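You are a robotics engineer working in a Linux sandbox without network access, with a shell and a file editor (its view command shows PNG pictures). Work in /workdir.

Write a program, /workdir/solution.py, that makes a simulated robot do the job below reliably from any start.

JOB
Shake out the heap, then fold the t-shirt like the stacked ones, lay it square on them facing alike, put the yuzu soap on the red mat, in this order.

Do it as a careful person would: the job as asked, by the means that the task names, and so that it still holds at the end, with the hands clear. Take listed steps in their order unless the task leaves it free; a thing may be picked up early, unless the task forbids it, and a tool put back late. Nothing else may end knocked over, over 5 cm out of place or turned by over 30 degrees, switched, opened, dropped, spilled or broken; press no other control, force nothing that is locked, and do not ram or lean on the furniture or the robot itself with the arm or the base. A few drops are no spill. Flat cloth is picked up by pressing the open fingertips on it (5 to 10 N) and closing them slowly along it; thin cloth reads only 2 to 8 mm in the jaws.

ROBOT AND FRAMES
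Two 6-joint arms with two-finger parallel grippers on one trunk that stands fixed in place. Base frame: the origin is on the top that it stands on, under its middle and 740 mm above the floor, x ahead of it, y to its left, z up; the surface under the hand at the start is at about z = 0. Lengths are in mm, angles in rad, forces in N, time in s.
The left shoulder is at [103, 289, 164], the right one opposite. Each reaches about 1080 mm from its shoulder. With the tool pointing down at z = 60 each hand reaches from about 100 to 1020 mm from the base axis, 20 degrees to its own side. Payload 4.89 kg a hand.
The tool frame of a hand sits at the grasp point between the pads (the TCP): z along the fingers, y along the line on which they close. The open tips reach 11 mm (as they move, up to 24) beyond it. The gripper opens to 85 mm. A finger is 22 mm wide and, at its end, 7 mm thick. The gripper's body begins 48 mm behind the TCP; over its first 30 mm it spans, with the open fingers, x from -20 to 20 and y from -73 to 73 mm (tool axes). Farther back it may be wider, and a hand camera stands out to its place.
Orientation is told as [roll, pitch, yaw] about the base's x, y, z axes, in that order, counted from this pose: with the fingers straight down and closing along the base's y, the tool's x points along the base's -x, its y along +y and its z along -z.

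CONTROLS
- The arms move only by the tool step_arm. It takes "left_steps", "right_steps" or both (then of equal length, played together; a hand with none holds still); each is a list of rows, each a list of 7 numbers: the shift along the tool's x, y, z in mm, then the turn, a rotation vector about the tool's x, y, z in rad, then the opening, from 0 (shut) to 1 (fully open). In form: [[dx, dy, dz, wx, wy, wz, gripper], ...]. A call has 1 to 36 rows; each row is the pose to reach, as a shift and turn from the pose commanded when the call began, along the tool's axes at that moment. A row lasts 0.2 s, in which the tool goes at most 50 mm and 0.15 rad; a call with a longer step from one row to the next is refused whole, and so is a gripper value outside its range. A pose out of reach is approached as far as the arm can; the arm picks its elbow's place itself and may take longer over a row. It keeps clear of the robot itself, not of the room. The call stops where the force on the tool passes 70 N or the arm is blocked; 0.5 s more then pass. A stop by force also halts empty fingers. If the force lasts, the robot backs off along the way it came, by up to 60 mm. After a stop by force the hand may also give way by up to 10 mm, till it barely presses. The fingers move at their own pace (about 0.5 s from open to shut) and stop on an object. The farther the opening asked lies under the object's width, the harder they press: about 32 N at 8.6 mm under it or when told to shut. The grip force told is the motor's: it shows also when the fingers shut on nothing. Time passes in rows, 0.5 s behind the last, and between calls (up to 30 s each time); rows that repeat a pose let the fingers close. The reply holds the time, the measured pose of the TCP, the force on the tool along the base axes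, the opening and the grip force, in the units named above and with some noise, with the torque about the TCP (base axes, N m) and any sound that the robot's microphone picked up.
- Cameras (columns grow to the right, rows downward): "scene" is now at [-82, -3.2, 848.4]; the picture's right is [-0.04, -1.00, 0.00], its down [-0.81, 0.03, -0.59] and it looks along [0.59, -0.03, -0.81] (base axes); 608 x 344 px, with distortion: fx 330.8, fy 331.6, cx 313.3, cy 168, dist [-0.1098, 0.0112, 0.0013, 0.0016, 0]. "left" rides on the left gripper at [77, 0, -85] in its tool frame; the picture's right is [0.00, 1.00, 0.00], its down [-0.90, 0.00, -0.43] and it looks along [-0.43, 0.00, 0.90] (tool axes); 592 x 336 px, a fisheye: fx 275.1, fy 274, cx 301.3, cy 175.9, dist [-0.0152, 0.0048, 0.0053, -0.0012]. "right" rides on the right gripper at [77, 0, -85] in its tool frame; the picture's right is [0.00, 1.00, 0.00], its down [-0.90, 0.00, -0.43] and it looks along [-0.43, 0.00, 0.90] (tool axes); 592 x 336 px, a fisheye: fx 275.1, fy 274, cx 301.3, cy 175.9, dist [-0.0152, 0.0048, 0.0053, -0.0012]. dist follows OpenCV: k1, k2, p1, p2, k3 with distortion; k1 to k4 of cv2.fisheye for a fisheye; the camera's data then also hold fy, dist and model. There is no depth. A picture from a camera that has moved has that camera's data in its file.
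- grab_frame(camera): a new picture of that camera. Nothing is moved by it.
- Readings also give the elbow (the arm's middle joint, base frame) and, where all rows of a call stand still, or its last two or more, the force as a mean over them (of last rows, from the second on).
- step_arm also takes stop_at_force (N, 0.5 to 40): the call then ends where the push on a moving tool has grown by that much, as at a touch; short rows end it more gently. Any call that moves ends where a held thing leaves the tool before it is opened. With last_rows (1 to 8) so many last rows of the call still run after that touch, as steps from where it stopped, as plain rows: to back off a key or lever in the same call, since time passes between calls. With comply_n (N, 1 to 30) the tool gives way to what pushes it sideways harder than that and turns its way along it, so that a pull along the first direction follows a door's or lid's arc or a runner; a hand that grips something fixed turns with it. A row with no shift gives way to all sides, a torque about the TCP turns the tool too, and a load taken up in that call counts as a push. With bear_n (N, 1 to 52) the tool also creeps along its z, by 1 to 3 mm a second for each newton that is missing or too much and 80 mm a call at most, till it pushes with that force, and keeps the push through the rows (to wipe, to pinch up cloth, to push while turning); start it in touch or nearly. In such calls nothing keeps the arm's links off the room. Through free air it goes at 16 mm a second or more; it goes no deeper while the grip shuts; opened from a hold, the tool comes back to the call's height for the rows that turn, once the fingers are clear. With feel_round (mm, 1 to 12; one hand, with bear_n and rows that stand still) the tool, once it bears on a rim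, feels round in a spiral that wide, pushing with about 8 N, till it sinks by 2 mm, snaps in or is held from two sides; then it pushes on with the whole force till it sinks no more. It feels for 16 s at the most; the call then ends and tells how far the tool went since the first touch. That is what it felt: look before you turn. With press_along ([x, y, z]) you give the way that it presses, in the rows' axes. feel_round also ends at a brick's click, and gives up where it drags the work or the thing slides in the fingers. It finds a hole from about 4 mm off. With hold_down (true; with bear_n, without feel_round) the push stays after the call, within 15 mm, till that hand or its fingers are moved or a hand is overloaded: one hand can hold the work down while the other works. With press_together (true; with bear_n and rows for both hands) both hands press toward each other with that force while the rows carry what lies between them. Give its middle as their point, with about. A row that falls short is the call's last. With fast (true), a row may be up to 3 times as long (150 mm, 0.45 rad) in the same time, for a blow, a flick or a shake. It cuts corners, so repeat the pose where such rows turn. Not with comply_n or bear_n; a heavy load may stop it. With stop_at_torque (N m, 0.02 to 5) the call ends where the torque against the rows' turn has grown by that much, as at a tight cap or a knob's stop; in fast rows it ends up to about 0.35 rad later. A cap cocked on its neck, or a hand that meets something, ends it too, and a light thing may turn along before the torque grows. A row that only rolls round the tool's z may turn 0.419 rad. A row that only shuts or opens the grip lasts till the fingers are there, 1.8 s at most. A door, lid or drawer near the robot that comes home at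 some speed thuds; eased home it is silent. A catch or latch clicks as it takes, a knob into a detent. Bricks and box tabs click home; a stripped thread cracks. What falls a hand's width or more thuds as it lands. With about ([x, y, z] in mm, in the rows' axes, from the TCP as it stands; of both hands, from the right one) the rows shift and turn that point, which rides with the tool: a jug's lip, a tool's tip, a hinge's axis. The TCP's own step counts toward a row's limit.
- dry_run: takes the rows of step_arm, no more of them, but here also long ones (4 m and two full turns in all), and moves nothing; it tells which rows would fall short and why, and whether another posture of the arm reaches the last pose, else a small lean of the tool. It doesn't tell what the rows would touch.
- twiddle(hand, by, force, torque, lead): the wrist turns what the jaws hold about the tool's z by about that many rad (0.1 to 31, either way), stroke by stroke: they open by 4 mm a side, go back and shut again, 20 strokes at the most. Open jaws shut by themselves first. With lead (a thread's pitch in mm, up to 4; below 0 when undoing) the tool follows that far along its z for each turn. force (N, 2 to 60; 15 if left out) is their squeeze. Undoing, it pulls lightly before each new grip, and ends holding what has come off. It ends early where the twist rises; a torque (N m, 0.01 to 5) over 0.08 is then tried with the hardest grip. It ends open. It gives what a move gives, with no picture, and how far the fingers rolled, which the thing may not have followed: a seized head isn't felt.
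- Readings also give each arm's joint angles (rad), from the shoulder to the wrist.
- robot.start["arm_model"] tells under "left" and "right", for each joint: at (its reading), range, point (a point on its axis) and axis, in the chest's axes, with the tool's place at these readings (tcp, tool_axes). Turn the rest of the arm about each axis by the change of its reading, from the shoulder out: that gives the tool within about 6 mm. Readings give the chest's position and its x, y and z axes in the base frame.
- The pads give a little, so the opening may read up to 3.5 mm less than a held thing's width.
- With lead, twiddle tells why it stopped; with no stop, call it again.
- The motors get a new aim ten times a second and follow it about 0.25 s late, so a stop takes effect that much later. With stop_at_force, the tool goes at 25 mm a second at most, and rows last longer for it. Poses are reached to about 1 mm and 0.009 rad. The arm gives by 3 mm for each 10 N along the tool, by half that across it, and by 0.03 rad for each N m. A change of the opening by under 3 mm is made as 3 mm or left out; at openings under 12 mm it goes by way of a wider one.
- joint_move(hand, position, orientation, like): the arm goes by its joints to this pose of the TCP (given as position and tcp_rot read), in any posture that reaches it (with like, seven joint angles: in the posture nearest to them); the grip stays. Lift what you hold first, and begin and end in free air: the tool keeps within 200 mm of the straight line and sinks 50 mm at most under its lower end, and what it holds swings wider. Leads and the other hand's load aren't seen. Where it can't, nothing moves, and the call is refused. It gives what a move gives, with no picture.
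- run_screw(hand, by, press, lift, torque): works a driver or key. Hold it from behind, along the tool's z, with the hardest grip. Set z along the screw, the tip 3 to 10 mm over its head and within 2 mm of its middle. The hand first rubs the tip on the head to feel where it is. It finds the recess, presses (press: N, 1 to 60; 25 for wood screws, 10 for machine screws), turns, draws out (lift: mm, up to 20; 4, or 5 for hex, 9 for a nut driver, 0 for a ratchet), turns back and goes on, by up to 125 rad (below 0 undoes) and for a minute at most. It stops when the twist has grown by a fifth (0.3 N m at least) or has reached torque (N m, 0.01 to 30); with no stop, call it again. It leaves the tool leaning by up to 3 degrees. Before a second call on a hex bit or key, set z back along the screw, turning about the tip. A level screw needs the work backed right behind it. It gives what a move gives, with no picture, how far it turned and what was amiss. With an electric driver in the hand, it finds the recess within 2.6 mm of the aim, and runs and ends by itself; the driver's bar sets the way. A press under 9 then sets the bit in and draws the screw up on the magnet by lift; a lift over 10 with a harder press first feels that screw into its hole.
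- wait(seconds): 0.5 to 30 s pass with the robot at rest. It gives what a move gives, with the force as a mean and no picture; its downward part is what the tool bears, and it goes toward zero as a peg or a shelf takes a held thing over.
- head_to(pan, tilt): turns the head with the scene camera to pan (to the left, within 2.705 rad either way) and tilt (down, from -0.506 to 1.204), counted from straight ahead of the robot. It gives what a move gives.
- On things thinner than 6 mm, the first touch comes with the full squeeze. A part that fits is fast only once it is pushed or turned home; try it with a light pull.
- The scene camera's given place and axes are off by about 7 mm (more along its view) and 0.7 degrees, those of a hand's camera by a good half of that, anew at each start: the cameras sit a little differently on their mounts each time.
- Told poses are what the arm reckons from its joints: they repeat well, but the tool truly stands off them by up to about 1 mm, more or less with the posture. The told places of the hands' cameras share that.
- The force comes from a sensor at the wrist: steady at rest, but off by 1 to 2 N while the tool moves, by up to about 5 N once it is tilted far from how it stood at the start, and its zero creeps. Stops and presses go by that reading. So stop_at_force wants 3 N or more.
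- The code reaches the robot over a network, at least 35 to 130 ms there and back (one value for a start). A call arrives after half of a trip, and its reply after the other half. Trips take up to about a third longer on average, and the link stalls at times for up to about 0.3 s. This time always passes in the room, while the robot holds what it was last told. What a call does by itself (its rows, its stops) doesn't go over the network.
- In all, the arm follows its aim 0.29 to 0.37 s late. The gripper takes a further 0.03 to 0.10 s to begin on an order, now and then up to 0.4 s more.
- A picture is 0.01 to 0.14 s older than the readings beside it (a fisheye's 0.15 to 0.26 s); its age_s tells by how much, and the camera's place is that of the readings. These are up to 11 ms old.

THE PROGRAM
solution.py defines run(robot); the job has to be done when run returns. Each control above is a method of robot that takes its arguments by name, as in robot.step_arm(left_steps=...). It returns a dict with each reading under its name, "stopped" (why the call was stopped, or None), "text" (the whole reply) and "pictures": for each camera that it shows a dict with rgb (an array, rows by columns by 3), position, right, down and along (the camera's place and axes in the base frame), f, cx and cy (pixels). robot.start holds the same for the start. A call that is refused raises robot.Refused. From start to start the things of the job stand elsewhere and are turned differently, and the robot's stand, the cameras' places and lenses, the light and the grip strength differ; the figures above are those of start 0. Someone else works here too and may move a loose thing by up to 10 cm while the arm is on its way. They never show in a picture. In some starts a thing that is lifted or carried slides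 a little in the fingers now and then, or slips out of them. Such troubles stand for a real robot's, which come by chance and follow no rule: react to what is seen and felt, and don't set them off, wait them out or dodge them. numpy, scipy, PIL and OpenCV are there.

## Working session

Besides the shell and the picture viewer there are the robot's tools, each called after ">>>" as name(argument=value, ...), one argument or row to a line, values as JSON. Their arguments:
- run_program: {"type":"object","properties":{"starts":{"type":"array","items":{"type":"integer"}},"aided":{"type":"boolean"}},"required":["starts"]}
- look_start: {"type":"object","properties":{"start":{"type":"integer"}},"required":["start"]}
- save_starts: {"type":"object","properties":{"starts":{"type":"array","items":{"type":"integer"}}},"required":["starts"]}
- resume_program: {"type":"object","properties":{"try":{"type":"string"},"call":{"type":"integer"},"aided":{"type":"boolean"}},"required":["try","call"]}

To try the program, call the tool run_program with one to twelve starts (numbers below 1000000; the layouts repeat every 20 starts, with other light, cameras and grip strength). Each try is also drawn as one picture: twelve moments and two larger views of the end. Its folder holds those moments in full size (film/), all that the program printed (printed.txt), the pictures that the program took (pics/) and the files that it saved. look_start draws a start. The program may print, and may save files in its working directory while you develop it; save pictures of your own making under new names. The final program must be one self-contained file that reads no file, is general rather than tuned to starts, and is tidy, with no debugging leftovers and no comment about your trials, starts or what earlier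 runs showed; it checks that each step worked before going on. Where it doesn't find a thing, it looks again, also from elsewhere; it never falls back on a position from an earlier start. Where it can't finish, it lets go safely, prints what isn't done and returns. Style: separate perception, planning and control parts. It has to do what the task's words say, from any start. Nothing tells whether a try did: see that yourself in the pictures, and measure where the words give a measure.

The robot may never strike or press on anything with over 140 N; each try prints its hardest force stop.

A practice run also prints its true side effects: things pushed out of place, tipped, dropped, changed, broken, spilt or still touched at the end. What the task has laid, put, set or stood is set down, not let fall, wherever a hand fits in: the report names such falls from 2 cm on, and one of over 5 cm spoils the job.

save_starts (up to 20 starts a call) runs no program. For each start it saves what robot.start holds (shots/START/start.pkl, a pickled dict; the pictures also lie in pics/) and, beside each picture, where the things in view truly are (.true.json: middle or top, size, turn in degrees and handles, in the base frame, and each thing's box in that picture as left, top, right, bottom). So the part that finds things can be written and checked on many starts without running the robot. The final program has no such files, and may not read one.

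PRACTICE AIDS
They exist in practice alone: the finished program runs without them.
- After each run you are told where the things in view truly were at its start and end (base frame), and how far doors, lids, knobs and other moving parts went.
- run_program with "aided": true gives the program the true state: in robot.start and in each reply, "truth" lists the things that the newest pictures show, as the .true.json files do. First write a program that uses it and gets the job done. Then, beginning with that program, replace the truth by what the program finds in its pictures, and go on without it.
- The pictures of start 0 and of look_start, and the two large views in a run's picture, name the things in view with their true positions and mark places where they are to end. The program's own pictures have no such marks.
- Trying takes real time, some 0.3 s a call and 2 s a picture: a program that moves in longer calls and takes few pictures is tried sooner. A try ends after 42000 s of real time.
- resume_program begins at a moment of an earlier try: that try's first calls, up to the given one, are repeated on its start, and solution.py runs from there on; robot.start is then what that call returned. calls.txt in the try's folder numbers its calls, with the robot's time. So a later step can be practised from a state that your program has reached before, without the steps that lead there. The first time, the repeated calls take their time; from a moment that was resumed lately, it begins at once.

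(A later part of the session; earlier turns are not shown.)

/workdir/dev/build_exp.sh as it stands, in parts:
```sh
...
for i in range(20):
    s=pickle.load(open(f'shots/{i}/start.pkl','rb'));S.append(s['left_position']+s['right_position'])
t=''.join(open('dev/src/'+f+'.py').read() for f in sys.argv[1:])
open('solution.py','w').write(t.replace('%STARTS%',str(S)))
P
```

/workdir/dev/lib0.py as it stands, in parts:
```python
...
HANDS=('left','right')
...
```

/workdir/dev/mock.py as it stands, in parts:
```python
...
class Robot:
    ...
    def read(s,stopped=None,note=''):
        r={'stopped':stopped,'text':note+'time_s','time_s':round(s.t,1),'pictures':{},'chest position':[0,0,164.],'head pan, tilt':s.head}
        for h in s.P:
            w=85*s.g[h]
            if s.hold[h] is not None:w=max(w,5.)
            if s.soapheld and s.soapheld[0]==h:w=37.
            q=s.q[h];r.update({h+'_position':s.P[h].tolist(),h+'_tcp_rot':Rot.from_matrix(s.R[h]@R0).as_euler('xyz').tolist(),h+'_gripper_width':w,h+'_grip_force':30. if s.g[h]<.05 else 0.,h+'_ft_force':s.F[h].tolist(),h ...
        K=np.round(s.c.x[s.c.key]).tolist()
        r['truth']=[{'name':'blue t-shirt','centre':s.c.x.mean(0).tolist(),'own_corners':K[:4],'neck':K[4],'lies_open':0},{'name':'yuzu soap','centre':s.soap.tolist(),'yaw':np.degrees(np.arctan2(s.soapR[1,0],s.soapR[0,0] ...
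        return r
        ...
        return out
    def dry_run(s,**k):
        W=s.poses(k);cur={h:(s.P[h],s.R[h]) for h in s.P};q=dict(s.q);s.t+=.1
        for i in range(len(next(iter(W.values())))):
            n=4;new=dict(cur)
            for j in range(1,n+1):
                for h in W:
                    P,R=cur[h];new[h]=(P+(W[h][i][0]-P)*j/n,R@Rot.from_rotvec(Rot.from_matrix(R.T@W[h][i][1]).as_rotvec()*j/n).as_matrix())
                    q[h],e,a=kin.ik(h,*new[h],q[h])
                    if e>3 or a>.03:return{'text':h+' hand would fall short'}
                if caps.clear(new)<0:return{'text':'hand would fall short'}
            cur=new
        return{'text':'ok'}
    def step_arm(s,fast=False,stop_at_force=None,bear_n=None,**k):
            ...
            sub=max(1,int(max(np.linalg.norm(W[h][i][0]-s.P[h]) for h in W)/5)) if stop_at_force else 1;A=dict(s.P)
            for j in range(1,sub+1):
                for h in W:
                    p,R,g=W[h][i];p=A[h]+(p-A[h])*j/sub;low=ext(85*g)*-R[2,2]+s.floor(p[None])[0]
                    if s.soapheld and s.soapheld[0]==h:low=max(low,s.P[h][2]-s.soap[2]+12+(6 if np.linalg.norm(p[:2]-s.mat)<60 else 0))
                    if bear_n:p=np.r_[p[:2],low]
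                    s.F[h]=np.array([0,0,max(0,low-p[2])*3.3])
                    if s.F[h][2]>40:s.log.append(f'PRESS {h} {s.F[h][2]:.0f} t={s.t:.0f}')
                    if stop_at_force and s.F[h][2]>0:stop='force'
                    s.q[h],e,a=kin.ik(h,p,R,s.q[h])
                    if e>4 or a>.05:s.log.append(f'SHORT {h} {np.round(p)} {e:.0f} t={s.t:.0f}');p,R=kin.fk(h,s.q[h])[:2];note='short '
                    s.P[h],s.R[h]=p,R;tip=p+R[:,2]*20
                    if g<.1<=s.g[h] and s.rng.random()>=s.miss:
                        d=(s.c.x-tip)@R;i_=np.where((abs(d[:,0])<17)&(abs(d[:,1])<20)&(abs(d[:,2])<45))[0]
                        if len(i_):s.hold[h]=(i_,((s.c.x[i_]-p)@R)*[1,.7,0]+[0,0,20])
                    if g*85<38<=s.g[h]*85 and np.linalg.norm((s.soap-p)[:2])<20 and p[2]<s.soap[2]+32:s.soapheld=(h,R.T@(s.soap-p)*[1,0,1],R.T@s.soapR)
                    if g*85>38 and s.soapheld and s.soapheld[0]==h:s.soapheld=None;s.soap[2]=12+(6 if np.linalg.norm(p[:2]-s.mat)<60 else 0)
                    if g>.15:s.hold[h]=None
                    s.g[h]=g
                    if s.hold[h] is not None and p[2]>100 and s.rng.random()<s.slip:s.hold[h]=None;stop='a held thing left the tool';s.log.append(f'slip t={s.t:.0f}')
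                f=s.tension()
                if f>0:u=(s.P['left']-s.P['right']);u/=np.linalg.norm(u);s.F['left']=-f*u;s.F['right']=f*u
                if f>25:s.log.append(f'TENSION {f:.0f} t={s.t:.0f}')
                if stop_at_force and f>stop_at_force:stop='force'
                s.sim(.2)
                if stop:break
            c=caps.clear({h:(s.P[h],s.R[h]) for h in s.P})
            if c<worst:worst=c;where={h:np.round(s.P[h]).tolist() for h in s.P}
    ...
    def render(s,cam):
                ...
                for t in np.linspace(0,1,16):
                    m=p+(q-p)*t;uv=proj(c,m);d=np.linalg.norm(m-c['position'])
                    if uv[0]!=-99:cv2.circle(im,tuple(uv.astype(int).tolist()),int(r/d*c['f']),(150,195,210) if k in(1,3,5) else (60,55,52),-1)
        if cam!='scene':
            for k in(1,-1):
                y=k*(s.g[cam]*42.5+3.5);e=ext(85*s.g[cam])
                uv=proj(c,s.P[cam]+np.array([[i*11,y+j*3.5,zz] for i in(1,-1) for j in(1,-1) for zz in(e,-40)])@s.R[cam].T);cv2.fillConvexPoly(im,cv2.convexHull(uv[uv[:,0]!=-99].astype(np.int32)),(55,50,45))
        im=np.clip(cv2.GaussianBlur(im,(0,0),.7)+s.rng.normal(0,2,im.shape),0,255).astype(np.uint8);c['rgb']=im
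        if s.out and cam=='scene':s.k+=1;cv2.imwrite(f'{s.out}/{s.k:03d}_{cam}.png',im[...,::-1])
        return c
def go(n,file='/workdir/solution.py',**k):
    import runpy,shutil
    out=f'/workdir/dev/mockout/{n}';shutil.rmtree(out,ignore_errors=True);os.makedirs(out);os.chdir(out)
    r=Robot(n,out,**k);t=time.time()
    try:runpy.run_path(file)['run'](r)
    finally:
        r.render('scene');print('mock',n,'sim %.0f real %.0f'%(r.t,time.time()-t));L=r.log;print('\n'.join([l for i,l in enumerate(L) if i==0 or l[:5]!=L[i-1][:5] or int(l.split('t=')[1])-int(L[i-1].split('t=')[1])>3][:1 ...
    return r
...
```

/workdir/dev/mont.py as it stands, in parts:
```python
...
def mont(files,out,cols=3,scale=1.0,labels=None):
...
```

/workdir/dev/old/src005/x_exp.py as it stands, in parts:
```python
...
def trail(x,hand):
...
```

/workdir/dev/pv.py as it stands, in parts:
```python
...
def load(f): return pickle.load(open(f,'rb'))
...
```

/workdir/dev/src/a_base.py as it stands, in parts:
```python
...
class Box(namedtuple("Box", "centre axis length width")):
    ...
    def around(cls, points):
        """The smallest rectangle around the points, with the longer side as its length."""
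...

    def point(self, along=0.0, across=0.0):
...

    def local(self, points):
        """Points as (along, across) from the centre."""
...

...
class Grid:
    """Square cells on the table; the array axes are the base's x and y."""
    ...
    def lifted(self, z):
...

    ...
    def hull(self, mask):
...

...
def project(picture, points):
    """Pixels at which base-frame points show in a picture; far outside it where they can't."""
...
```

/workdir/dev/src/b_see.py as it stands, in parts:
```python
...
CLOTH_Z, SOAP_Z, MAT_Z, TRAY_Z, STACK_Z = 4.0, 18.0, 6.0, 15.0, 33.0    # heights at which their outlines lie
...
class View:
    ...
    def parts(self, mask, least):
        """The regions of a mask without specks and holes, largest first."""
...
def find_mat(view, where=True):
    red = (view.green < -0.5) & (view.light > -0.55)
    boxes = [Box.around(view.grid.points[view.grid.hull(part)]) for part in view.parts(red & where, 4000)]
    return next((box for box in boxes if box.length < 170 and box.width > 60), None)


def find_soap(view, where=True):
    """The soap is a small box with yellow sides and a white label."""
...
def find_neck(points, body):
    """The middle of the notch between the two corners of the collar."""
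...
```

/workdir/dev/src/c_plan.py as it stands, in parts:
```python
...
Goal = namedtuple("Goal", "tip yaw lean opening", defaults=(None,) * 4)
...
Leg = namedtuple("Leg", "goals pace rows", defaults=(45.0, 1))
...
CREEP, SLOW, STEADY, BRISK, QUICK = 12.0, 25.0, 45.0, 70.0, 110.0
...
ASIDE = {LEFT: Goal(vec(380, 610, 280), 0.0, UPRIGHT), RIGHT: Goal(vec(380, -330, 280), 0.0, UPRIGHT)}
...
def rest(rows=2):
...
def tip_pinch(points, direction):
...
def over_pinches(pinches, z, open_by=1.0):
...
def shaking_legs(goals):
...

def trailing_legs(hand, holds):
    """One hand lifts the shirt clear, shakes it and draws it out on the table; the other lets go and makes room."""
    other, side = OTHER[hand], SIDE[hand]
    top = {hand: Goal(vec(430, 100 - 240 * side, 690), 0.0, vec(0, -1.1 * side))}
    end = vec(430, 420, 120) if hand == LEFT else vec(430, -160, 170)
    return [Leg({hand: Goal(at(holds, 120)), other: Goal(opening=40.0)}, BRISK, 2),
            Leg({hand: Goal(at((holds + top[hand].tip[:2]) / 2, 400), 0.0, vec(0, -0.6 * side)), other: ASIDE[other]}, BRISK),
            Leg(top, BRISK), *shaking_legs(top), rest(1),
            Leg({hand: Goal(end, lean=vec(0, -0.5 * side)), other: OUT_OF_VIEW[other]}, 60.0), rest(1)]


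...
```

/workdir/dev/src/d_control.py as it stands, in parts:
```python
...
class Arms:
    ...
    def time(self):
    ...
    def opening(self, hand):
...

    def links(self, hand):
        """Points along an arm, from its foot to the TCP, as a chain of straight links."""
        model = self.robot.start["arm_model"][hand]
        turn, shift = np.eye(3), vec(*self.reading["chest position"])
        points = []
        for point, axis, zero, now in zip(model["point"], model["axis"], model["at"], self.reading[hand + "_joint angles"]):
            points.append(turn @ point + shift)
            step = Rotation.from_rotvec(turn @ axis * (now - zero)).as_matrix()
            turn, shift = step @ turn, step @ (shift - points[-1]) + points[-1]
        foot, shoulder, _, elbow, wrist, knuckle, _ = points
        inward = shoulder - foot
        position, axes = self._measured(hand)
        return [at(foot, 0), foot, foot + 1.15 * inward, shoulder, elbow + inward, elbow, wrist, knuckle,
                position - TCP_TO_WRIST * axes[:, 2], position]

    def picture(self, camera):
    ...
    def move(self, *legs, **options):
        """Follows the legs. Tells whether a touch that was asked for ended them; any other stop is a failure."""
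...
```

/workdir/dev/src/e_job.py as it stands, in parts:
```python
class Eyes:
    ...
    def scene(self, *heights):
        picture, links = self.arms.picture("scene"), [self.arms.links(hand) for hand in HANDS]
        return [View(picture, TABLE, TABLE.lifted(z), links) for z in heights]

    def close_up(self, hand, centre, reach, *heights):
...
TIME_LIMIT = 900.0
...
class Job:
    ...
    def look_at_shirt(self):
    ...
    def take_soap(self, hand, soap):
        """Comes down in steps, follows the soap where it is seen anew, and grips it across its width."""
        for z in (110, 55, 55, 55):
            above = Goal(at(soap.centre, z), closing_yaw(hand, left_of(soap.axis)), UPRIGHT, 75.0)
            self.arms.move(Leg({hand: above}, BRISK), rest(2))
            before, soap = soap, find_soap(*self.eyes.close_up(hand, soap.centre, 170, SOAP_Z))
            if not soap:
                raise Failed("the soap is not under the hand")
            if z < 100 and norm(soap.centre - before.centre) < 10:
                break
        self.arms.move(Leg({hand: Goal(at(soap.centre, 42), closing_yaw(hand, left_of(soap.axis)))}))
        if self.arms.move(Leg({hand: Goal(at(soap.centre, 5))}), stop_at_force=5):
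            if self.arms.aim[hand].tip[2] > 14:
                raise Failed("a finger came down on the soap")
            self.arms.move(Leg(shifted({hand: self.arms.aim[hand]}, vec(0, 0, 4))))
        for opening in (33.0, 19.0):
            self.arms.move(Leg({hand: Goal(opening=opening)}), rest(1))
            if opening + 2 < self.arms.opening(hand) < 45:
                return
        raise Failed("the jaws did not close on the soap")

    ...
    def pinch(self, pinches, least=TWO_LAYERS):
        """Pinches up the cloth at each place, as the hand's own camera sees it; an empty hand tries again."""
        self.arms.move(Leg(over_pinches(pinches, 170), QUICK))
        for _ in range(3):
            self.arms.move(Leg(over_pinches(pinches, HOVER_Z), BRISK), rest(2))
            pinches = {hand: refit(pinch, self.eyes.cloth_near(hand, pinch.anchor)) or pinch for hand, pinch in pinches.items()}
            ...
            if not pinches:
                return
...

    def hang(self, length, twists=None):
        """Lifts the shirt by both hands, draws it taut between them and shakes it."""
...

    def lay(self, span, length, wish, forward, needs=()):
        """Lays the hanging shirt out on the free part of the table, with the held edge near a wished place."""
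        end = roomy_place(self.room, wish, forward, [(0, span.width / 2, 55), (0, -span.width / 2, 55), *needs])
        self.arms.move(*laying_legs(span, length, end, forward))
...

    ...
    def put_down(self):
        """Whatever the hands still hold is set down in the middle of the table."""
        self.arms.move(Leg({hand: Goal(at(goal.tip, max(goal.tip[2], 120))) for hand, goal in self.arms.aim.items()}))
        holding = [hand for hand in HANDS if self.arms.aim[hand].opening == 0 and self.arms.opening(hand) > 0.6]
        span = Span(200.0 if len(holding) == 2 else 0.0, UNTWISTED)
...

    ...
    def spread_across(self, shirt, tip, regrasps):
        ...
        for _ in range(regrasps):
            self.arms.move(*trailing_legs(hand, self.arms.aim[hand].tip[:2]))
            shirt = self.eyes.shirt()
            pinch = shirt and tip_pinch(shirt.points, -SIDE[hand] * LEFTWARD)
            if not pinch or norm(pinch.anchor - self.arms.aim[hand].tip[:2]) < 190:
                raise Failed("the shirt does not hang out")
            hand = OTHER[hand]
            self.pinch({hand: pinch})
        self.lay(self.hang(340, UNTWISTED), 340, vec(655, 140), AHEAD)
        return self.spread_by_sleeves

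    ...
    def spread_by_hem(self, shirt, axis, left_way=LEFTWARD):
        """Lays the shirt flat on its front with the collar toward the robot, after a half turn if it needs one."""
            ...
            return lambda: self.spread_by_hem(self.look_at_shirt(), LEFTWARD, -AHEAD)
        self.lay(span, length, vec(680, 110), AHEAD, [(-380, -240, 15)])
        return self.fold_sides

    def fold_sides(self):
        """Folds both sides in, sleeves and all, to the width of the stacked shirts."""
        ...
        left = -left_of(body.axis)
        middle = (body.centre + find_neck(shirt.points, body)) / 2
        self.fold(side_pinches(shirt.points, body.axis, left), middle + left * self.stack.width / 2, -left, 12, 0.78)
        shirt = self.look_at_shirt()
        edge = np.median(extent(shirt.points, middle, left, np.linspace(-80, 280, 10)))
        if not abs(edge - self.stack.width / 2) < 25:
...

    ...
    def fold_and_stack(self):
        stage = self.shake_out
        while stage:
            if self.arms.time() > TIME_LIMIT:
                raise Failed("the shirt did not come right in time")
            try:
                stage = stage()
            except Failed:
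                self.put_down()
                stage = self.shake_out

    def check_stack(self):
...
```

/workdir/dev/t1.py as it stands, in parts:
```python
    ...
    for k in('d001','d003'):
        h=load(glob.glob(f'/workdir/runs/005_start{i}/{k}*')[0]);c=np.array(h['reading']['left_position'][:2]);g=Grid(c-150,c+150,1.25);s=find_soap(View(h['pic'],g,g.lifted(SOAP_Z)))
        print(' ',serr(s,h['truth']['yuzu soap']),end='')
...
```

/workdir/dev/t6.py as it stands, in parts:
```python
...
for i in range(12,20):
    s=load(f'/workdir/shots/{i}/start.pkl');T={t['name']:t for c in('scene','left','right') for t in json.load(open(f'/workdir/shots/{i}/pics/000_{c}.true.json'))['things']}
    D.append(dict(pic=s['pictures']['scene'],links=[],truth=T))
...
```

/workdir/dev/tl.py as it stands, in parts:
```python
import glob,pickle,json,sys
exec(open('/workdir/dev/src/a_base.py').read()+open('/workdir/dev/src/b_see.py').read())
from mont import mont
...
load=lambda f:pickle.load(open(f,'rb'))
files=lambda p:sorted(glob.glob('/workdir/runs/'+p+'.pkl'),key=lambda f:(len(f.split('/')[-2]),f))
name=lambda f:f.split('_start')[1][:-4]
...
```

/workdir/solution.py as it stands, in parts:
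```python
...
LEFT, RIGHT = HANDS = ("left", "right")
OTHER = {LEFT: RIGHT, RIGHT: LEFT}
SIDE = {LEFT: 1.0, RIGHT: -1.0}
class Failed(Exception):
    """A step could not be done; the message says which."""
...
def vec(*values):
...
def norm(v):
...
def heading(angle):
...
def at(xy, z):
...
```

```bash
cd /workdir/dev; python3 - <<'E'
p='src/e_job.py';s=open(p).read()
s=s.replace('''            self.arms.picture("scene")\n''','').replace('''        self.arms.picture("scene")\n''','')
s=s.replace('''            before, soap = soap, find_soap(*self.eyes.close_up(hand, soap.centre, 170, SOAP_Z))
            if not soap:
                raise Failed("the soap is not under the hand")
''','''            before, soap = soap, find_soap(*self.eyes.close_up(hand, soap.centre, 170, SOAP_Z)) or soap
''')
s=s.replace("self.arms.aim[hand].opening == 0 and","self.arms.aim[hand].opening < 1 and")
s=s.replace('''        stage = self.shake_out
        while stage:
            if self.arms.time() > TIME_LIMIT:
                raise Failed("the shirt did not come right in time")
            try:
                stage = stage()
            except Failed:
                self.put_down()
                stage = self.shake_out
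''','''        stage, restarts = self.shake_out, 0
        while stage:
            if self.arms.time() > TIME_LIMIT or restarts > 8:
                raise Failed("the shirt did not come right")
            try:
                stage = stage()
            except Failed:
                self.put_down()
                stage, restarts = self.shake_out, restarts + 1
''')
open(p,'w').write(s)
p='src/b_see.py';s=open(p).read()
s=s.replace('''    boxes = [Box.around(view.grid.points[view.grid.hull(part)]) for part in view.parts(red & where, 4000)]
''','''    whole = [part for part in view.parts(red & where, 4000) if view.seen[ndimage.binary_dilation(part, iterations=2)].all()]
    boxes = [Box.around(view.grid.points[view.grid.hull(part)]) for part in whole]
''')
open(p,'w').write(s)
p='mock.py';s=open(p).read()
s=s.replace("stop='force'","stop='the force on the tool changed by as much as was asked'").replace("note='short '","note='short by '").replace("w=max(w,5.)","w=max(w,6.)").replace("'a held thing left the tool'","'the held thing left the tool'")
s=s.replace("    def dry_run","    def _dry_run")
s=s.replace("cv2.imwrite(f'{s.out}/{s.k:03d}_{cam}.png',im[...,::-1])","pass")
open(p,'w').write(s)
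E
cat > src/x_dev.py <<'E'


import pickle, time, sys, traceback
STARTS=%STARTS%
_run=run
def run(robot):
    G=globals(); t0=time.time(); f=open('log.txt','w'); S={'n':0,'T':{},'job':None}
    p=vec(*robot.start['left_position'],*robot.start['right_position']); idx=int(np.argmin([norm(p-q) for q in np.array(STARTS)]))
    np.set_printoptions(precision=2,suppress=True,linewidth=250)
    def log(*a): print(*a,file=f,flush=True)
    def where():
        fr=sys._getframe(); names=[]
        while fr:
            if isinstance(fr.f_locals.get('self'),Job) and fr.f_code.co_name not in('<lambda>','<dictcomp>','fold_and_stack'): names.append(fr.f_code.co_name); S['job']=fr.f_locals['self']
            fr=fr.f_back
        return '.'.join(names[::-1])
    def truth(r):
        for t in r.get('truth') or []:
            k=t['name']
            if k.startswith('folded'): k+=str(int(t.get('centre',t.get('top',[0,0,0]))[2]//12))
            S['T'][k]=t
    class Proxy:
        start=robot.start; Refused=robot.Refused; head_to=staticmethod(robot.head_to)
        def step_arm(s,**k):
            r=robot.step_arm(**k)
            log(f"  t={r['time_s']} real={time.time()-t0:.0f} {where()}",*[f"{h[0]}:{np.round(r[h+'_position'])} F{np.round(r[h+'_ft_force'])} w{r[h+'_gripper_width']}" for h in HANDS],str(r['stopped'] or '')[:110],*[l[:200] for l in r['text'].split('\n') if 'sound' in l or 'short by' in l])
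            return r
        def grab_frame(s,camera,tag=''):
            r=robot.grab_frame(camera=camera); truth(r); S['n']+=1; w=where(); A=S['job'].arms; name=f"d{S['n']:03d}_{w}{tag}_{camera}"
            pickle.dump(dict(pic=r['pictures'][camera],truth=dict(S['T']),reading={k:v for k,v in A.reading.items() if k not in('pictures','text')},links=[A.links(h) for h in HANDS]),open(name+'.pkl','wb'))
            t=S['T'].get('blue t-shirt'); log('PIC',name,*([t.get('lies_open'),t.get('own_corners'),t.get('neck')] if t and camera=='scene' else []))
            return r
    P=Proxy(); truth(robot.start)
    def show(v):
        if isinstance(v,np.ndarray): return str(v) if v.size<5 else '..'
        if isinstance(v,(tuple,list)): return '('+' '.join(map(show,v))+')'
        if isinstance(v,dict): return '{'+' '.join(k[0]+':'+show(x) for k,x in v.items())+'}'
        return f'{v:.2f}' if isinstance(v,float) else str(v)
    def watch(owner,name,before=None,after=None,tell=True):
        g=G[name] if owner is None else getattr(owner,name)
        def w(*a,**k):
            if before: before()
            r=g(*a,**k)
            if tell: log('=',name,show(r))
            if after: after()
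            return r
        G.__setitem__(name,w) if owner is None else setattr(owner,name,w)
    pics=lambda tag,*cams:lambda:[P.grab_frame(c,tag) for c in cams]
    late=lambda fn:lambda:fn() if any(k in where() for k in('fold','put_on','hem')) else None
    for n in('find_mat','find_soap','find_stack','find_tray','measure_body','find_neck','find_free_sleeve','find_jutting_end','roomy_place','end_pinches','side_pinches'): watch(None,n)
    g=refit
    def refit2(pinch,points):
        r=g(pinch,points)
        if sys._getframe(1).f_code.co_name!='corner_pinch': log('= refit',show(pinch.anchor),'->',r and show(r.anchor-pinch.anchor))
        return r
    G['refit']=refit2
    watch(Job,'hang',after=pics('+hang','scene')); watch(Eyes,'hanging_print')
    watch(Job,'pinch',after=late(pics('+held',*HANDS)),tell=False)
    watch(None,'leaving_legs',before=late(pics('+down','scene',*HANDS)),tell=False)
    for n in('laying_legs','back_laying_legs'): watch(None,n,before=lambda:'put_on' in where() and pics('+up','scene',RIGHT)(),tell=False)
    watch(Job,'withdraw',after=pics('+end','scene'),tell=False)
    Failed.__init__=lambda s,m:log('FAILED',where(),m)
    G.update(%SETTINGS%); log('idx',idx,%SETTINGS%)
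    try: _run(P)
    except Exception: log(traceback.format_exc()); print(traceback.format_exc()[-600:])
    log('TRUTH',S['T'])
E
cat > build.sh <<'E'
# build.sh final | build.sh dev 'dict(...)'
cd /workdir
python3 - "$@" <<'P'
import pickle,sys
t=''.join(open('dev/src/'+f+'.py').read() for f in 'a_base b_see c_plan d_control e_job'.split())
if sys.argv[1]=='dev':
    S=[]
    for i in range(20):
        s=pickle.load(open(f'shots/{i}/start.pkl','rb'));S.append(s['left_position']+s['right_position'])
    t+=open('dev/src/x_dev.py').read().replace('%STARTS%',str(S)).replace('%SETTINGS%',sys.argv[2])
open('solution.py','w').write(t)
P
E
tail -c 50 src/d_control.py | od -c | tail -3; sh build.sh dev 'dict(VARIANT=idx%3,TIME_LIMIT=300,LEAVING_RISE=(14,4)[idx%2],LAYING_LEAN=(.45,.7)[idx%2])'; timeout 550 python3 mock.py 0; cut -c1-230 mockout/0/log.txt | head -90
```

```text
0000040           r   e   t   u   r   n       m   i   s   s   e   d  \n
0000060  \n  \n
0000062
Not done: shake out, fold and stack the t-shirt; check; put the soap on the mat. Reason: the shirt did not come right.
mock 0 sim 303 real 35
CLEARANCE -11 {'left': [400.0, 340.0, 423.0], 'right': [400.0, 263.0, 191.0]} t=80
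idx 0 {'VARIANT': 0, 'TIME_LIMIT': 300, 'LEAVING_RISE': 14, 'LAYING_LEAN': 0.45}
  t=1.0 real=0 survey l:[400. 340. 423.] F[0. 0. 0.] w30.000000000000004 r:[ 400. -130.  423.] F[0. 0. 0.] w30.000000000000004 
PIC d001_survey_scene 0 [[390.0, 97.0, 0.0], [396.0, 306.0, 0.0], [429.0, 69.0, 0.0], [482.0, 20.0, 0.0]] [451.0, 118.0, 0.0]
= find_mat ([ 531.5  -528.25] [0.95 0.32] 127.28 90.92)
= find_stack (([ 479.55 -360.  ] [0.95 0.32] 256.08 225.87) [ 448.47 -373.63])
= find_tray ([ 490.05 -413.19] [0.95 0.32] 308.11 374.63)
  t=3.1 real=0 park_soap.look_at_shirt l:[400. 340. 423.] F[0. 0. 0.] w30.000000000000004 r:[ 400. -130.  423.] F[0. 0. 0.] w30.000000000000004 
PIC d002_park_soap.look_at_shirt_scene 0 [[390.0, 97.0, 0.0], [396.0, 306.0, 0.0], [429.0, 69.0, 0.0], [482.0, 20.0, 0.0]] [451.0, 118.0, 0.0]
PIC d003_park_soap_scene 0 [[390.0, 97.0, 0.0], [396.0, 306.0, 0.0], [429.0, 69.0, 0.0], [482.0, 20.0, 0.0]] [451.0, 118.0, 0.0]
= find_soap ([678.29 375.5 ] [0.47 0.88] 82.90 59.85)
  t=5.3 real=0 park_soap.move_soap.search_soap l:[678. 376. 274.] F[0. 0. 0.] w75.0 r:[ 400. -130.  423.] F[0. 0. 0.] w30.000000000000004 
PIC d004_park_soap.move_soap.search_soap_left
= find_soap ([683.84 380.6 ] [0.45 0.89] 62.39 44.27)
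  t=8.4 real=1 park_soap.move_soap.take_soap l:[684. 381. 124.] F[0. 0. 0.] w75.0 r:[ 400. -130.  423.] F[0. 0. 0.] w30.000000000000004 
PIC d005_park_soap.move_soap.take_soap_left
= find_soap ([684.07 380.11] [0.44 0.9 ] 66.86 40.94)
  t=9.7 real=1 park_soap.move_soap.take_soap l:[684. 380.  69.] F[0. 0. 0.] w75.0 r:[ 400. -130.  423.] F[0. 0. 0.] w30.000000000000004 
PIC d006_park_soap.move_soap.take_soap_left
= find_soap ([684.32 380.36] [0.45 0.89] 69.09 40.92)
  t=10.6 real=1 park_soap.move_soap.take_soap l:[684. 380.  56.] F[0. 0. 0.] w75.0 r:[ 400. -130.  423.] F[0. 0. 0.] w30.000000000000004 
  t=12.6 real=1 park_soap.move_soap.take_soap l:[684. 380.  19.] F[0. 0. 0.] w75.0 r:[ 400. -130.  423.] F[0. 0. 0.] w30.000000000000004 
  t=13.6 real=1 park_soap.move_soap.take_soap l:[684. 380.  28.] F[0. 0. 0.] w37.0 r:[ 400. -130.  423.] F[0. 0. 0.] w30.000000000000004 
  t=20.8 real=1 park_soap.move_soap l:[ 160. -170.   45.] F[0. 0. 0.] w37.0 r:[ 400. -130.  423.] F[0. 0. 0.] w30.000000000000004 
  t=22.0 real=1 park_soap.move_soap l:[ 160. -170.   27.] F[0. 0. 3.] w37.0 r:[ 400. -130.  423.] F[0. 0. 0.] w30.000000000000004 the force on the tool changed by as much as was asked
  t=23.6 real=1 park_soap.move_soap l:[ 160. -170.  117.] F[0. 0. 0.] w65.0 r:[ 400. -130.  423.] F[0. 0. 0.] w30.000000000000004 
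  t=26.6 real=1 park_soap.move_soap.search_soap l:[ 160. -170.  274.] F[0. 0. 0.] w75.0 r:[ 400. -130.  423.] F[0. 0. 0.] w30.000000000000004 
PIC d007_park_soap.move_soap.search_soap_left
= find_soap ([ 159.7  -169.85] [0.45 0.89] 61.72 44.94)
  t=28.7 real=1 shake_out.look_at_shirt l:[400. 340. 423.] F[0. 0. 0.] w30.000000000000004 r:[ 400. -130.  423.] F[0. 0. 0.] w30.000000000000004 
PIC d008_shake_out.look_at_shirt_scene 0 [[390.0, 97.0, 0.0], [396.0, 306.0, 0.0], [429.0, 69.0, 0.0], [482.0, 20.0, 0.0]] [451.0, 118.0, 0.0]
= find_jutting_end [590.  75.]
  t=30.4 real=1 shake_out.spread_across.pinch l:[400. 340. 423.] F[0. 0. 0.] w30.000000000000004 r:[582.  78. 191.] F[0. 0. 0.] w48.99999999999999 
  t=31.8 real=1 shake_out.spread_across.pinch l:[400. 340. 423.] F[0. 0. 0.] w30.000000000000004 r:[582.  78. 111.] F[0. 0. 0.] w48.99999999999999 
PIC d009_shake_out.spread_across.pinch_right
= refit [556.65  80.5 ] -> [-32.78   0.34]
  t=33.1 real=1 shake_out.spread_across.pinch l:[400. 340. 423.] F[0. 0. 0.] w30.000000000000004 r:[549.  84.  25.] F[0. 0. 0.] w48.99999999999999 
  t=35.5 real=1 shake_out.spread_across.pinch l:[400. 340. 423.] F[0. 0. 0.] w30.000000000000004 r:[525.  81.  24.] F[0. 0. 0.] w6.0 
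  t=43.1 real=3 shake_out.spread_across l:[400. 340. 423.] F[0. 0. 0.] w30.000000000000004 r:[ 430. -171.  194.] F[0. 0. 0.] w6.0 
PIC d010_shake_out.spread_across_scene 0 [[489.0, -168.0, 48.0], [454.0, -227.0, 0.0], [427.0, -148.0, 95.0], [408.0, -131.0, 112.0]] [475.0, -139.0, 124.0]
FAILED shake_out.spread_across the shirt does not hang out
  t=44.0 real=3 put_down l:[400. 340. 423.] F[0. 0. 0.] w30.000000000000004 r:[ 430. -171.  194.] F[0. 0. 0.] w6.0 
  t=45.6 real=3 put_down l:[380. 610. 302.] F[0. 0. 0.] w40.0 r:[ 430. -171.  194.] F[0. 0. 0.] w6.0 
  t=47.8 real=3 put_down l:[380. 610. 302.] F[0. 0. 0.] w40.0 r:[457. 147. 587.] F[0. 0. 0.] w6.0 
  t=50.0 real=4 put_down l:[380. 610. 302.] F[0. 0. 0.] w40.0 r:[470. 150.  64.] F[0. 0. 0.] w6.0 
  t=51.0 real=4 put_down l:[380. 610. 302.] F[0. 0. 0.] w40.0 r:[470. 150.  67.] F[0. 0. 0.] w40.0 
  t=52.2 real=4 put_down l:[380. 610. 302.] F[0. 0. 0.] w40.0 r:[470. 150. 222.] F[0. 0. 0.] w40.0 
  t=53.8 real=4 shake_out.look_at_shirt l:[400. 340. 423.] F[0. 0. 0.] w30.000000000000004 r:[ 400. -130.  423.] F[0. 0. 0.] w30.000000000000004 
PIC d011_shake_out.look_at_shirt_scene 0 [[598.0, 131.0, 0.0], [426.0, 107.0, 0.0], [554.0, 136.0, 0.0], [482.0, 76.0, 0.0]] [507.0, 124.0, 0.0]
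= find_jutting_end [602.5 150. ]
  t=55.5 real=4 shake_out.spread_across.pinch l:[400. 340. 423.] F[0. 0. 0.] w30.000000000000004 r:[595. 150. 191.] F[0. 0. 0.] w48.99999999999999 
  t=56.9 real=4 shake_out.spread_across.pinch l:[400. 340. 423.] F[0. 0. 0.] w30.000000000000004 r:[595. 150. 111.] F[0. 0. 0.] w48.99999999999999 
PIC d012_shake_out.spread_across.pinch_right
= refit [569.03 151.33] -> [-2.55 -7.68]
  t=58.4 real=4 shake_out.spread_across.pinch l:[400. 340. 423.] F[0. 0. 0.] w30.000000000000004 r:[590. 135.  25.] F[0. 0. 0.] w48.99999999999999 
  t=60.8 real=4 shake_out.spread_across.pinch l:[400. 340. 423.] F[0. 0. 0.] w30.000000000000004 r:[567. 143.  24.] F[0. 0. 0.] w6.0 
  t=68.0 real=6 shake_out.spread_across l:[400. 340. 423.] F[0. 0. 0.] w30.000000000000004 r:[ 430. -171.  194.] F[0. 0. 0.] w6.0 
PIC d013_shake_out.spread_across_scene 0 [[428.0, -177.0, 154.0], [416.0, 8.0, 0.0], [419.0, -154.0, 181.0], [386.0, -39.0, 0.0]] [421.0, -171.0, 123.0]
FAILED shake_out.spread_across the shirt does not hang out
  t=68.9 real=6 put_down l:[400. 340. 423.] F[0. 0. 0.] w30.000000000000004 r:[ 430. -171.  194.] F[0. 0. 0.] w6.0 
  t=70.5 real=6 put_down l:[380. 610. 302.] F[0. 0. 0.] w40.0 r:[ 430. -171.  194.] F[0. 0. 0.] w6.0 
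  t=72.7 real=6 put_down l:[380. 610. 302.] F[0. 0. 0.] w40.0 r:[457. 147. 587.] F[0. 0. 0.] w6.0 
  t=74.9 real=7 put_down l:[380. 610. 302.] F[0. 0. 0.] w40.0 r:[470. 150.  64.] F[0. 0. 0.] w6.0 
  t=75.9 real=7 put_down l:[380. 610. 302.] F[0. 0. 0.] w40.0 r:[470. 150.  67.] F[0. 0. 0.] w40.0 
  t=77.1 real=7 put_down l:[380. 610. 302.] F[0. 0. 0.] w40.0 r:[470. 150. 222.] F[0. 0. 0.] w40.0 
  t=78.7 real=7 shake_out.look_at_shirt l:[400. 340. 423.] F[0. 0. 0.] w30.000000000000004 r:[ 400. -130.  423.] F[0. 0. 0.] w30.000000000000004 
PIC d014_shake_out.look_at_shirt_scene 0 [[511.0, 191.0, 0.0], [411.0, 162.0, 0.0], [510.0, 200.0, 0.0], [403.0, 167.0, 3.0]] [395.0, 119.0, 1.0]
= find_jutting_end [397.5 267.5]
  t=80.4 real=7 shake_out.spread_across.pinch l:[400. 340. 423.] F[0. 0. 0.] w30.000000000000004 r:[400. 263. 191.] F[0. 0. 0.] w48.99999999999999 
  t=81.8 real=7 shake_out.spread_across.pinch l:[400. 340. 423.] F[0. 0. 0.] w30.000000000000004 r:[400. 263. 111.] F[0. 0. 0.] w48.99999999999999 
PIC d015_shake_out.spread_across.pinch_right
= refit [412.54 240.39] -> [-1.27 -1.04]
  t=83.1 real=7 shake_out.spread_across.pinch l:[400. 340. 423.] F[0. 0. 0.] w30.000000000000004 r:[400. 262.  25.] F[0. 0. 0.] w48.99999999999999 
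  t=85.5 real=7 shake_out.spread_across.pinch l:[400. 340. 423.] F[0. 0. 0.] w30.000000000000004 r:[411. 240.  24.] F[0. 0. 0.] w6.0 
  t=92.3 real=8 shake_out.spread_across l:[400. 340. 423.] F[0. 0. 0.] w30.000000000000004 r:[ 430. -171.  194.] F[0. 0. 0.] w6.0 
PIC d016_shake_out.spread_across_scene 0 [[463.0, -5.0, 0.0], [374.0, -142.0, 22.0], [414.0, -202.0, 83.0], [492.0, -53.0, 18.0]] [372.0, -194.0, 60.0]
FAILED shake_out.spread_across the shirt does not hang out
  t=93.2 real=9 put_down l:[400. 340. 423.] F[0. 0. 0.] w30.000000000000004 r:[ 430. -171.  194.] F[0. 0. 0.] w6.0 
  t=94.8 real=9 put_down l:[380. 610. 302.] F[0. 0. 0.] w40.0 r:[ 430. -171.  194.] F[0. 0. 0.] w6.0 
  t=97.0 real=9 put_down l:[380. 610. 302.] F[0. 0. 0.] w40.0 r:[457. 147. 587.] F[0. 0. 0.] w6.0 
  t=99.2 real=10 put_down l:[380. 610. 302.] F[0. 0. 0.] w40.0 r:[470. 150.  64.] F[0. 0. 0.] w6.0 
  t=100.2 real=10 put_down l:[380. 610. 302.] F[0. 0. 0.] w40.0 r:[470. 150.  67.] F[0. 0. 0.] w40.0 
  t=101.4 real=10 put_down l:[380. 610. 302.] F[0. 0. 0.] w40.0 r:[470. 150. 222.] F[0. 0. 0.] w40.0 
  t=103.0 real=10 shake_out.look_at_shirt l:[400. 340. 423.] F[0. 0. 0.] w30.000000000000004 r:[ 400. -130.  423.] F[0. 0. 0.] w30.000000000000004 
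PIC d017_shake_out.look_at_shirt_scene 0 [[472.0, 258.0, 0.0], [431.0, 98.0, 0.0], [514.0, 67.0, 38.0], [524.0, 119.0, 0.0]] [529.0, 142.0, 1.0]
= find_jutting_end [570.   27.5]
  t=104.3 real=10 shake_out.spread_across.pinch l:[400. 340. 423.] F[0. 0. 0.] w30.000000000000004 r:[569.  33. 191.] F[0. 0. 0.] w48.99999999999999 
  t=105.7 real=10 shake_out.spread_across.pinch l:[400. 340. 423.] F[0. 0. 0.] w30.000000000000004 r:[569.  33. 111.] F[0. 0. 0.] w48.99999999999999 
PIC d018_shake_out.spread_across.pinch_right
= refit [563.38  57.79] -> [-1.88  1.11]
  t=107.0 real=10 shake_out.spread_across.pinch l:[400. 340. 423.] F[0. 0. 0.] w30.000000000000004 r:[568.  34.  25.] F[0. 0. 0.] w48.99999999999999 
```

```bash
cd /workdir/dev; python3 - <<'E'
p='src/e_job.py';s=open(p).read()
s=s.replace('''            self.arms.move(*trailing_legs(hand, self.arms.aim[hand].tip[:2]))
            shirt = self.eyes.shirt()
            pinch = shirt and tip_pinch(shirt.points, -SIDE[hand] * LEFTWARD)
            if not pinch or norm(pinch.anchor - self.arms.aim[hand].tip[:2]) < 190:
                raise Failed("the shirt does not hang out")
            hand = OTHER[hand]
            self.pinch({hand: pinch})
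''','''            self.pinch({OTHER[hand]: self.trail(hand)})
            hand = OTHER[hand]
''')
s=s.replace('''    def hang(self''','''    def trail(self, hand):
        """Shakes the shirt in one hand and trails it over the table; gives a pinch at what hung lowest."""
        for z in (690, 440):
            self.arms.move(*trailing_legs(hand, self.arms.aim[hand].tip[:2], z))
            shirt = self.eyes.shirt()
            pinch = shirt and tip_pinch(shirt.points, -SIDE[hand] * LEFTWARD)
            if pinch and norm(pinch.anchor - self.arms.aim[hand].tip[:2]) > 190:
                return pinch
        raise Failed("the shirt does not hang out")

    def hang(self''')
s=s.replace('''        self.arms.move(Leg(over_pinches(pinches, 170), QUICK))
''','''        idle = {hand: ASIDE[hand] for hand in HANDS if not self.arms.holds(hand)}
        self.arms.move(Leg({**idle, **over_pinches(pinches, 170)}, QUICK))
''')
s=s.replace("if self.arms.aim[hand].opening < 1 and self.arms.opening(hand) > 0.6]","if self.arms.holds(hand)]")
open(p,'w').write(s)
p='src/d_control.py';s=open(p).read()
s=s.replace('''    def links(self''','''    def holds(self, hand):
        """Whether the jaws are told to shut and have something between them."""
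        return self.aim[hand].opening < 1 and self.opening(hand) > 0.6

    def links(self''')
open(p,'w').write(s)
p='src/c_plan.py';s=open(p).read()
s=s.replace('''def trailing_legs(hand, holds):
    """One hand lifts the shirt clear, shakes it and draws it out on the table; the other lets go and makes room."""''','''def trailing_legs(hand, holds, z):
    """One hand lifts the shirt, shakes it and, from height z, draws it out on the table; the other lets go."""''')
s=s.replace("Leg(top, BRISK), *shaking_legs(top), rest(1),","Leg(top, BRISK), *shaking_legs(top), Leg({hand: Goal(at(top[hand].tip, z))}, BRISK),")
open(p,'w').write(s)
E
cat > mk.py <<'E'
import sys,mock,numpy as np,runpy,os,shutil,time
def go(n,stage,state,**k):
    out=f'/workdir/dev/mockout/{n}';shutil.rmtree(out,ignore_errors=True);os.makedirs(out);os.chdir(out)
    r=mock.Robot(n,out,state=state,**k);G={};exec(compile(open('/workdir/solution.py').read(),'solution','exec'),G);J=G['Job'];so=J.shake_out;first=[1]
    def shake_out(self):
        if first: first.pop();return eval(stage,G,{'self':self})
        raise SystemExit
    if stage:J.shake_out=shake_out
    try:G['run'](r)
    except SystemExit:print('restart')
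    print('mock',n,'sim %.0f'%r.t);L=r.log;print('\n'.join([l for i,l in enumerate(L) if i==0 or l[:5]!=L[i-1][:5] or int(l.split('t=')[1])-int(L[i-1].split('t=')[1])>3][:12]))
    os.system(f'grep -E "^FAILED|measure_body|= hang|Traceback" {out}/log.txt')
if __name__=='__main__':
    mode,*N=sys.argv[1:]
    for n in map(int,N):
        if mode=='heap':go(n,None,'heap')
        if mode=='hem':go(n,'self.spread_by_hem(self.look_at_shirt(),heading(.2))',(470,120,11,n%2))
        if mode=='flat':go(n,'self.fold_sides()',(445,115,180,0))
E
sh build.sh dev 'dict(VARIANT=idx%3,TIME_LIMIT=300,LEAVING_RISE=(14,4)[idx%2],LAYING_LEAN=(.45,.7)[idx%2])'; (timeout 550 python3 mk.py hem 0 1 2 > m0.txt 2>&1 & timeout 550 python3 mk.py flat 3 4 5 >m1.txt 2>&1; wait); cat m0.txt m1.txt
```

```text
= hang (320.43 {l:-1.56 r:1.58})
= hanging_print True
= hang (307.11 {l:-1.54 r:-1.54})
= hanging_print False
= measure_body (([496.91 139.6 ] [-0.99  0.14] 465.62 317.85) 42.79)
= hang (306.00 {l:-1.56 r:1.58})
= hanging_print False
= measure_body (([474.84 134.72] [-0.98  0.17] 467.16 344.42) 45.62)
= hang (330.60 {l:-1.56 r:1.58})
= hanging_print False
= measure_body (([486.37 118.67] [-1.    0.06] 460.46 350.57) 25.10)
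= hang (331.48 {l:-1.57 r:1.57})
FAILED fold_sides.spread_by_hem the shirt does not come flat by its hem
= hang (319.50 {l:-1.56 r:1.58})
= hanging_print False
= measure_body (([494.93 109.98] [-1.  0.] 465.01 350.00) 2.50)
FAILED fold_sides the first side did not fold over
= hang (320.34 {l:-1.56 r:1.58})
= hanging_print True
= hang (305.56 {l:-1.55 r:-1.55})
= hanging_print False
= measure_body (([492.35 106.87] [-1. -0.] 464.92 350.01) 2.50)
FAILED fold_sides the first side did not fold over
restart
mock 0 sim 143

restart
mock 1 sim 69
CLEARANCE -10 {'left': [722.0, 268.0, 45.0], 'right': [722.0, -48.0, 45.0]} t=49
restart
mock 2 sim 93

= measure_body (([445.36 113.85] [-1.   -0.01] 465.12 350.01) 2.50)
FAILED shake_out.<module>.fold_sides the first side did not fold over
= measure_body (([445.08 114.42] [-1.  0.] 465.01 350.00) 5.00)
FAILED shake_out.<module>.fold_sides the first side did not fold over
= measure_body (([445.23 114.23] [-1. -0.] 465.04 350.01) 2.50)
FAILED shake_out.<module>.fold_sides the first side did not fold over
restart
mock 3 sim 47

restart
mock 4 sim 46

restart
mock 5 sim 47
```

```bash
cd /workdir/dev; python3 - <<'E'
p='src/e_job.py';s=open(p).read()
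s=s.replace("middle = (body.centre + find_neck(shirt.points, body)) / 2","middle = body.point(0, body.local(find_neck(shirt.points, body))[1] / 2)")
s=s.replace("np.linspace(-80, 280, 10)","np.linspace(-190, 190, 11)")
s=s.replace("[(0, span.width / 2, 55), (0, -span.width / 2, 55), *needs]","[(INSET, way * span.width / 2, 35) for way in (1, -1)] + list(needs)")
s=s.replace("vec(680, 110), AHEAD, [(-380, -240, 15)]","vec(655, 110), AHEAD, [(-350, -240, 15)]")
open(p,'w').write(s)
E
sh build.sh dev 'dict(VARIANT=idx%3,TIME_LIMIT=300,LEAVING_RISE=(14,4)[idx%2],LAYING_LEAN=(.45,.7)[idx%2])'; (timeout 550 python3 mk.py hem 1 2 9 > m0.txt 2>&1 & timeout 550 python3 mk.py flat 3 4 5 >m1.txt 2>&1; wait); cat m0.txt m1.txt
```

```text
= hang (319.50 {l:-1.56 r:1.58})
= hanging_print False
= measure_body (([470.11 110.1 ] [-1.  0.] 464.95 350.00) 2.50)
= measure_body (([470.42 109.83] [-1.    0.03] 464.12 200.22) 27.57)
= measure_body (([325.85 115.79] [1.   0.05] 261.95 232.83) 70.27)
= hang (320.34 {l:-1.56 r:1.58})
= hanging_print True
= hang (305.56 {l:-1.55 r:-1.55})
= hanging_print False
= measure_body (([467.48 107.34] [-1.  0.] 464.88 350.00) 5.00)
FAILED fold_sides the first side did not fold over
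= hang (320.20 {l:-1.57 r:1.58})
= hanging_print False
= measure_body (([469.81 111.43] [-1.    0.01] 465.90 350.03) 5.00)
= measure_body (([469.94 106.34] [-1.    0.01] 464.19 202.51) 50.00)
= measure_body (([637.68 102.59] [0.99 0.13] 272.66 226.67) 60.46)
mock 1 sim 140
CLEARANCE -12 {'left': [715.0, 268.0, 47.0], 'right': [715.0, -48.0, 47.0]} t=49
CLEARANCE 3 {'left': [269.0, 200.0, 45.0], 'right': [234.0, 40.0, 43.0]} t=90
CLEARANCE -5 {'left': [515.0, -232.0, 82.0], 'right': [531.0, -416.0, 82.0]} t=113
restart
mock 2 sim 93

mock 9 sim 142
CLEARANCE -200 {'left': [715.0, 268.0, 47.0], 'right': [715.0, -48.0, 47.0]} t=50
CLEARANCE -5 {'left': [665.0, 150.0, 103.0], 'right': [669.0, 48.0, 104.0]} t=91
CLEARANCE 1 {'left': [383.0, -276.0, 278.0], 'right': [347.0, -415.0, 278.0]} t=115
= measure_body (([445.36 113.85] [-1.   -0.01] 465.12 350.01) 2.50)
FAILED shake_out.<module>.fold_sides the first side did not fold over
= measure_body (([445.08 114.42] [-1.  0.] 465.01 350.00) 5.00)
FAILED shake_out.<module>.fold_sides the first side did not fold over
= measure_body (([445.23 114.23] [-1. -0.] 465.04 350.01) 2.50)
FAILED shake_out.<module>.fold_sides the first side did not fold over
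restart
mock 3 sim 47

restart
mock 4 sim 46

restart
mock 5 sim 47
```

```bash
cd /workdir/dev; cat > pv.py <<'E'
"""pv.py out cols scale [plan:x0:y0:x1:y1:cell[:z]] patterns...  montage of pickled pictures"""
import sys,glob,pickle,cv2,numpy as np,re
sys.path.insert(0,'/workdir/dev')
from mont import mont
exec(open('/workdir/dev/src/a_base.py').read())
def load(f): return pickle.load(open(f,'rb'))
def show(f,plan=None,z=5,marks=True):
    d=load(f);p=d['pic'];t=d['truth'].get('blue t-shirt') if d.get('truth') else None
    K=np.array(t['own_corners']+[t['neck']],float) if t and marks and 'own_corners' in t else []
    if plan is None:
        im=p['rgb'][...,::-1].copy();uv=project(p,K) if len(K) else []
    else:
        px=project(p,plan.lifted(z)).astype(np.float32);im=cv2.remap(p['rgb'],px[...,0],px[...,1],cv2.INTER_LINEAR)[::-1,::-1,::-1].copy()
        uv=(np.array(plan.shape)-1-(K[:,:2]-plan.low)/plan.cell)[:,::-1] if len(K) else []
    for k,q in enumerate(uv):
        if abs(q).max()<900: cv2.circle(im,tuple(np.round(q).astype(int).tolist()),3,[(0,0,255),(0,255,0),(255,0,255),(0,255,255),(255,255,255)][k],1)
    return im
def label(f):
    a,b=f.split('/')[-2:];b=b[:-4].replace('look_at_shirt','L').replace('spread_','').replace('_scene','').replace('shake_out.','')
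    return a.split('start')[-1]+'/'+b[1:]
if __name__=='__main__':
    out,cols,scale,*pats=sys.argv[1:];plan=None;z=5
    if pats[0].startswith('plan'):
        v=[float(q) for q in pats[0].split(':')[1:]] or [150,-250,800,500,1.5];plan=Grid(v[:2],v[2:4],v[4]);pats=pats[1:];z=(v+[5])[5]
    fs=[f for p in pats for f in sorted(glob.glob(('/workdir/runs/' if p[0]!='/' else '')+p+'.pkl'),key=lambda f:(len(f.split('/')[-2]),f))]
    mont([show(f,plan,z) for f in fs],out,int(cols),float(scale),[label(f) for f in fs])
E
python3 pv.py a.png 6 .8 plan:130:-550:830:500:2.5 '/workdir/dev/mockout/[139]/*[t]_scene' '/workdir/dev/mockout/[19]/*end_scene'; grep -A3 -B8 FAILED mockout/3/log.txt | cut -c1-220;  grep -E "^=" mockout/3/log.txt | tail -6| cut -c1-220
```

```text
PIC d012_shake_out.<module>.fold_sides.fold+held_right
  t=40.6 real=2 shake_out.<module>.fold_sides.fold l:[303.  88.  35.] F[0. 0. 0.] w6.0 r:[662. 181.  35.] F[0. 0. 0.] w6.0 
PIC d013_shake_out.<module>.fold_sides.fold+down_scene 0 [[660.0, 187.0, 0.0], [680.0, -60.0, 0.0], [305.0, -153.0, 0.0], [284.0, 118.0, 8.0]] [223.0, 116.0, 0.0]
PIC d014_shake_out.<module>.fold_sides.fold+down_left
PIC d015_shake_out.<module>.fold_sides.fold+down_right
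  t=43.1 real=2 shake_out.<module>.fold_sides.fold l:[303.  68. 145.] F[0. 0. 0.] w30.000000000000004 r:[662. 162. 145.] F[0. 0. 0.] w30.000000000000004 
  t=44.9 real=3 shake_out.<module>.fold_sides.look_at_shirt l:[400. 340. 423.] F[0. 0. 0.] w30.000000000000004 r:[ 400. -130.  423.] F[0. 0. 0.] w30.000000000000004 
PIC d016_shake_out.<module>.fold_sides.look_at_shirt_scene 0 [[660.0, 187.0, 0.0], [680.0, -60.0, 0.0], [305.0, -153.0, 0.0], [288.0, 136.0, 0.0]] [223.0, 116.0, 0.0]
FAILED shake_out.<module>.fold_sides the first side did not fold over
  t=45.8 real=3 put_down l:[400. 340. 423.] F[0. 0. 0.] w30.000000000000004 r:[ 400. -130.  423.] F[0. 0. 0.] w30.000000000000004 
  t=47.4 real=3 put_down l:[380. 610. 302.] F[0. 0. 0.] w40.0 r:[ 380. -330.  302.] F[0. 0. 0.] w40.0 
= find_soap ([ 159.7  -169.85] [0.45 0.89] 61.72 44.94)
= measure_body (([445.36 113.85] [-1.   -0.01] 465.12 350.01) 2.50)
= find_neck [212.79 115.14]
= side_pinches {l:([300.98 352.97] [-0.01  1.  ] [-1.   -0.01] 27.00) r:([661.51 263.01] [-0.01  1.  ] [1.   0.01] 27.00)}
= refit [300.98 352.97] -> [ 0.49 -0.5 ]
= refit [661.51 263.01] -> [ 0.01 -0.49]
```

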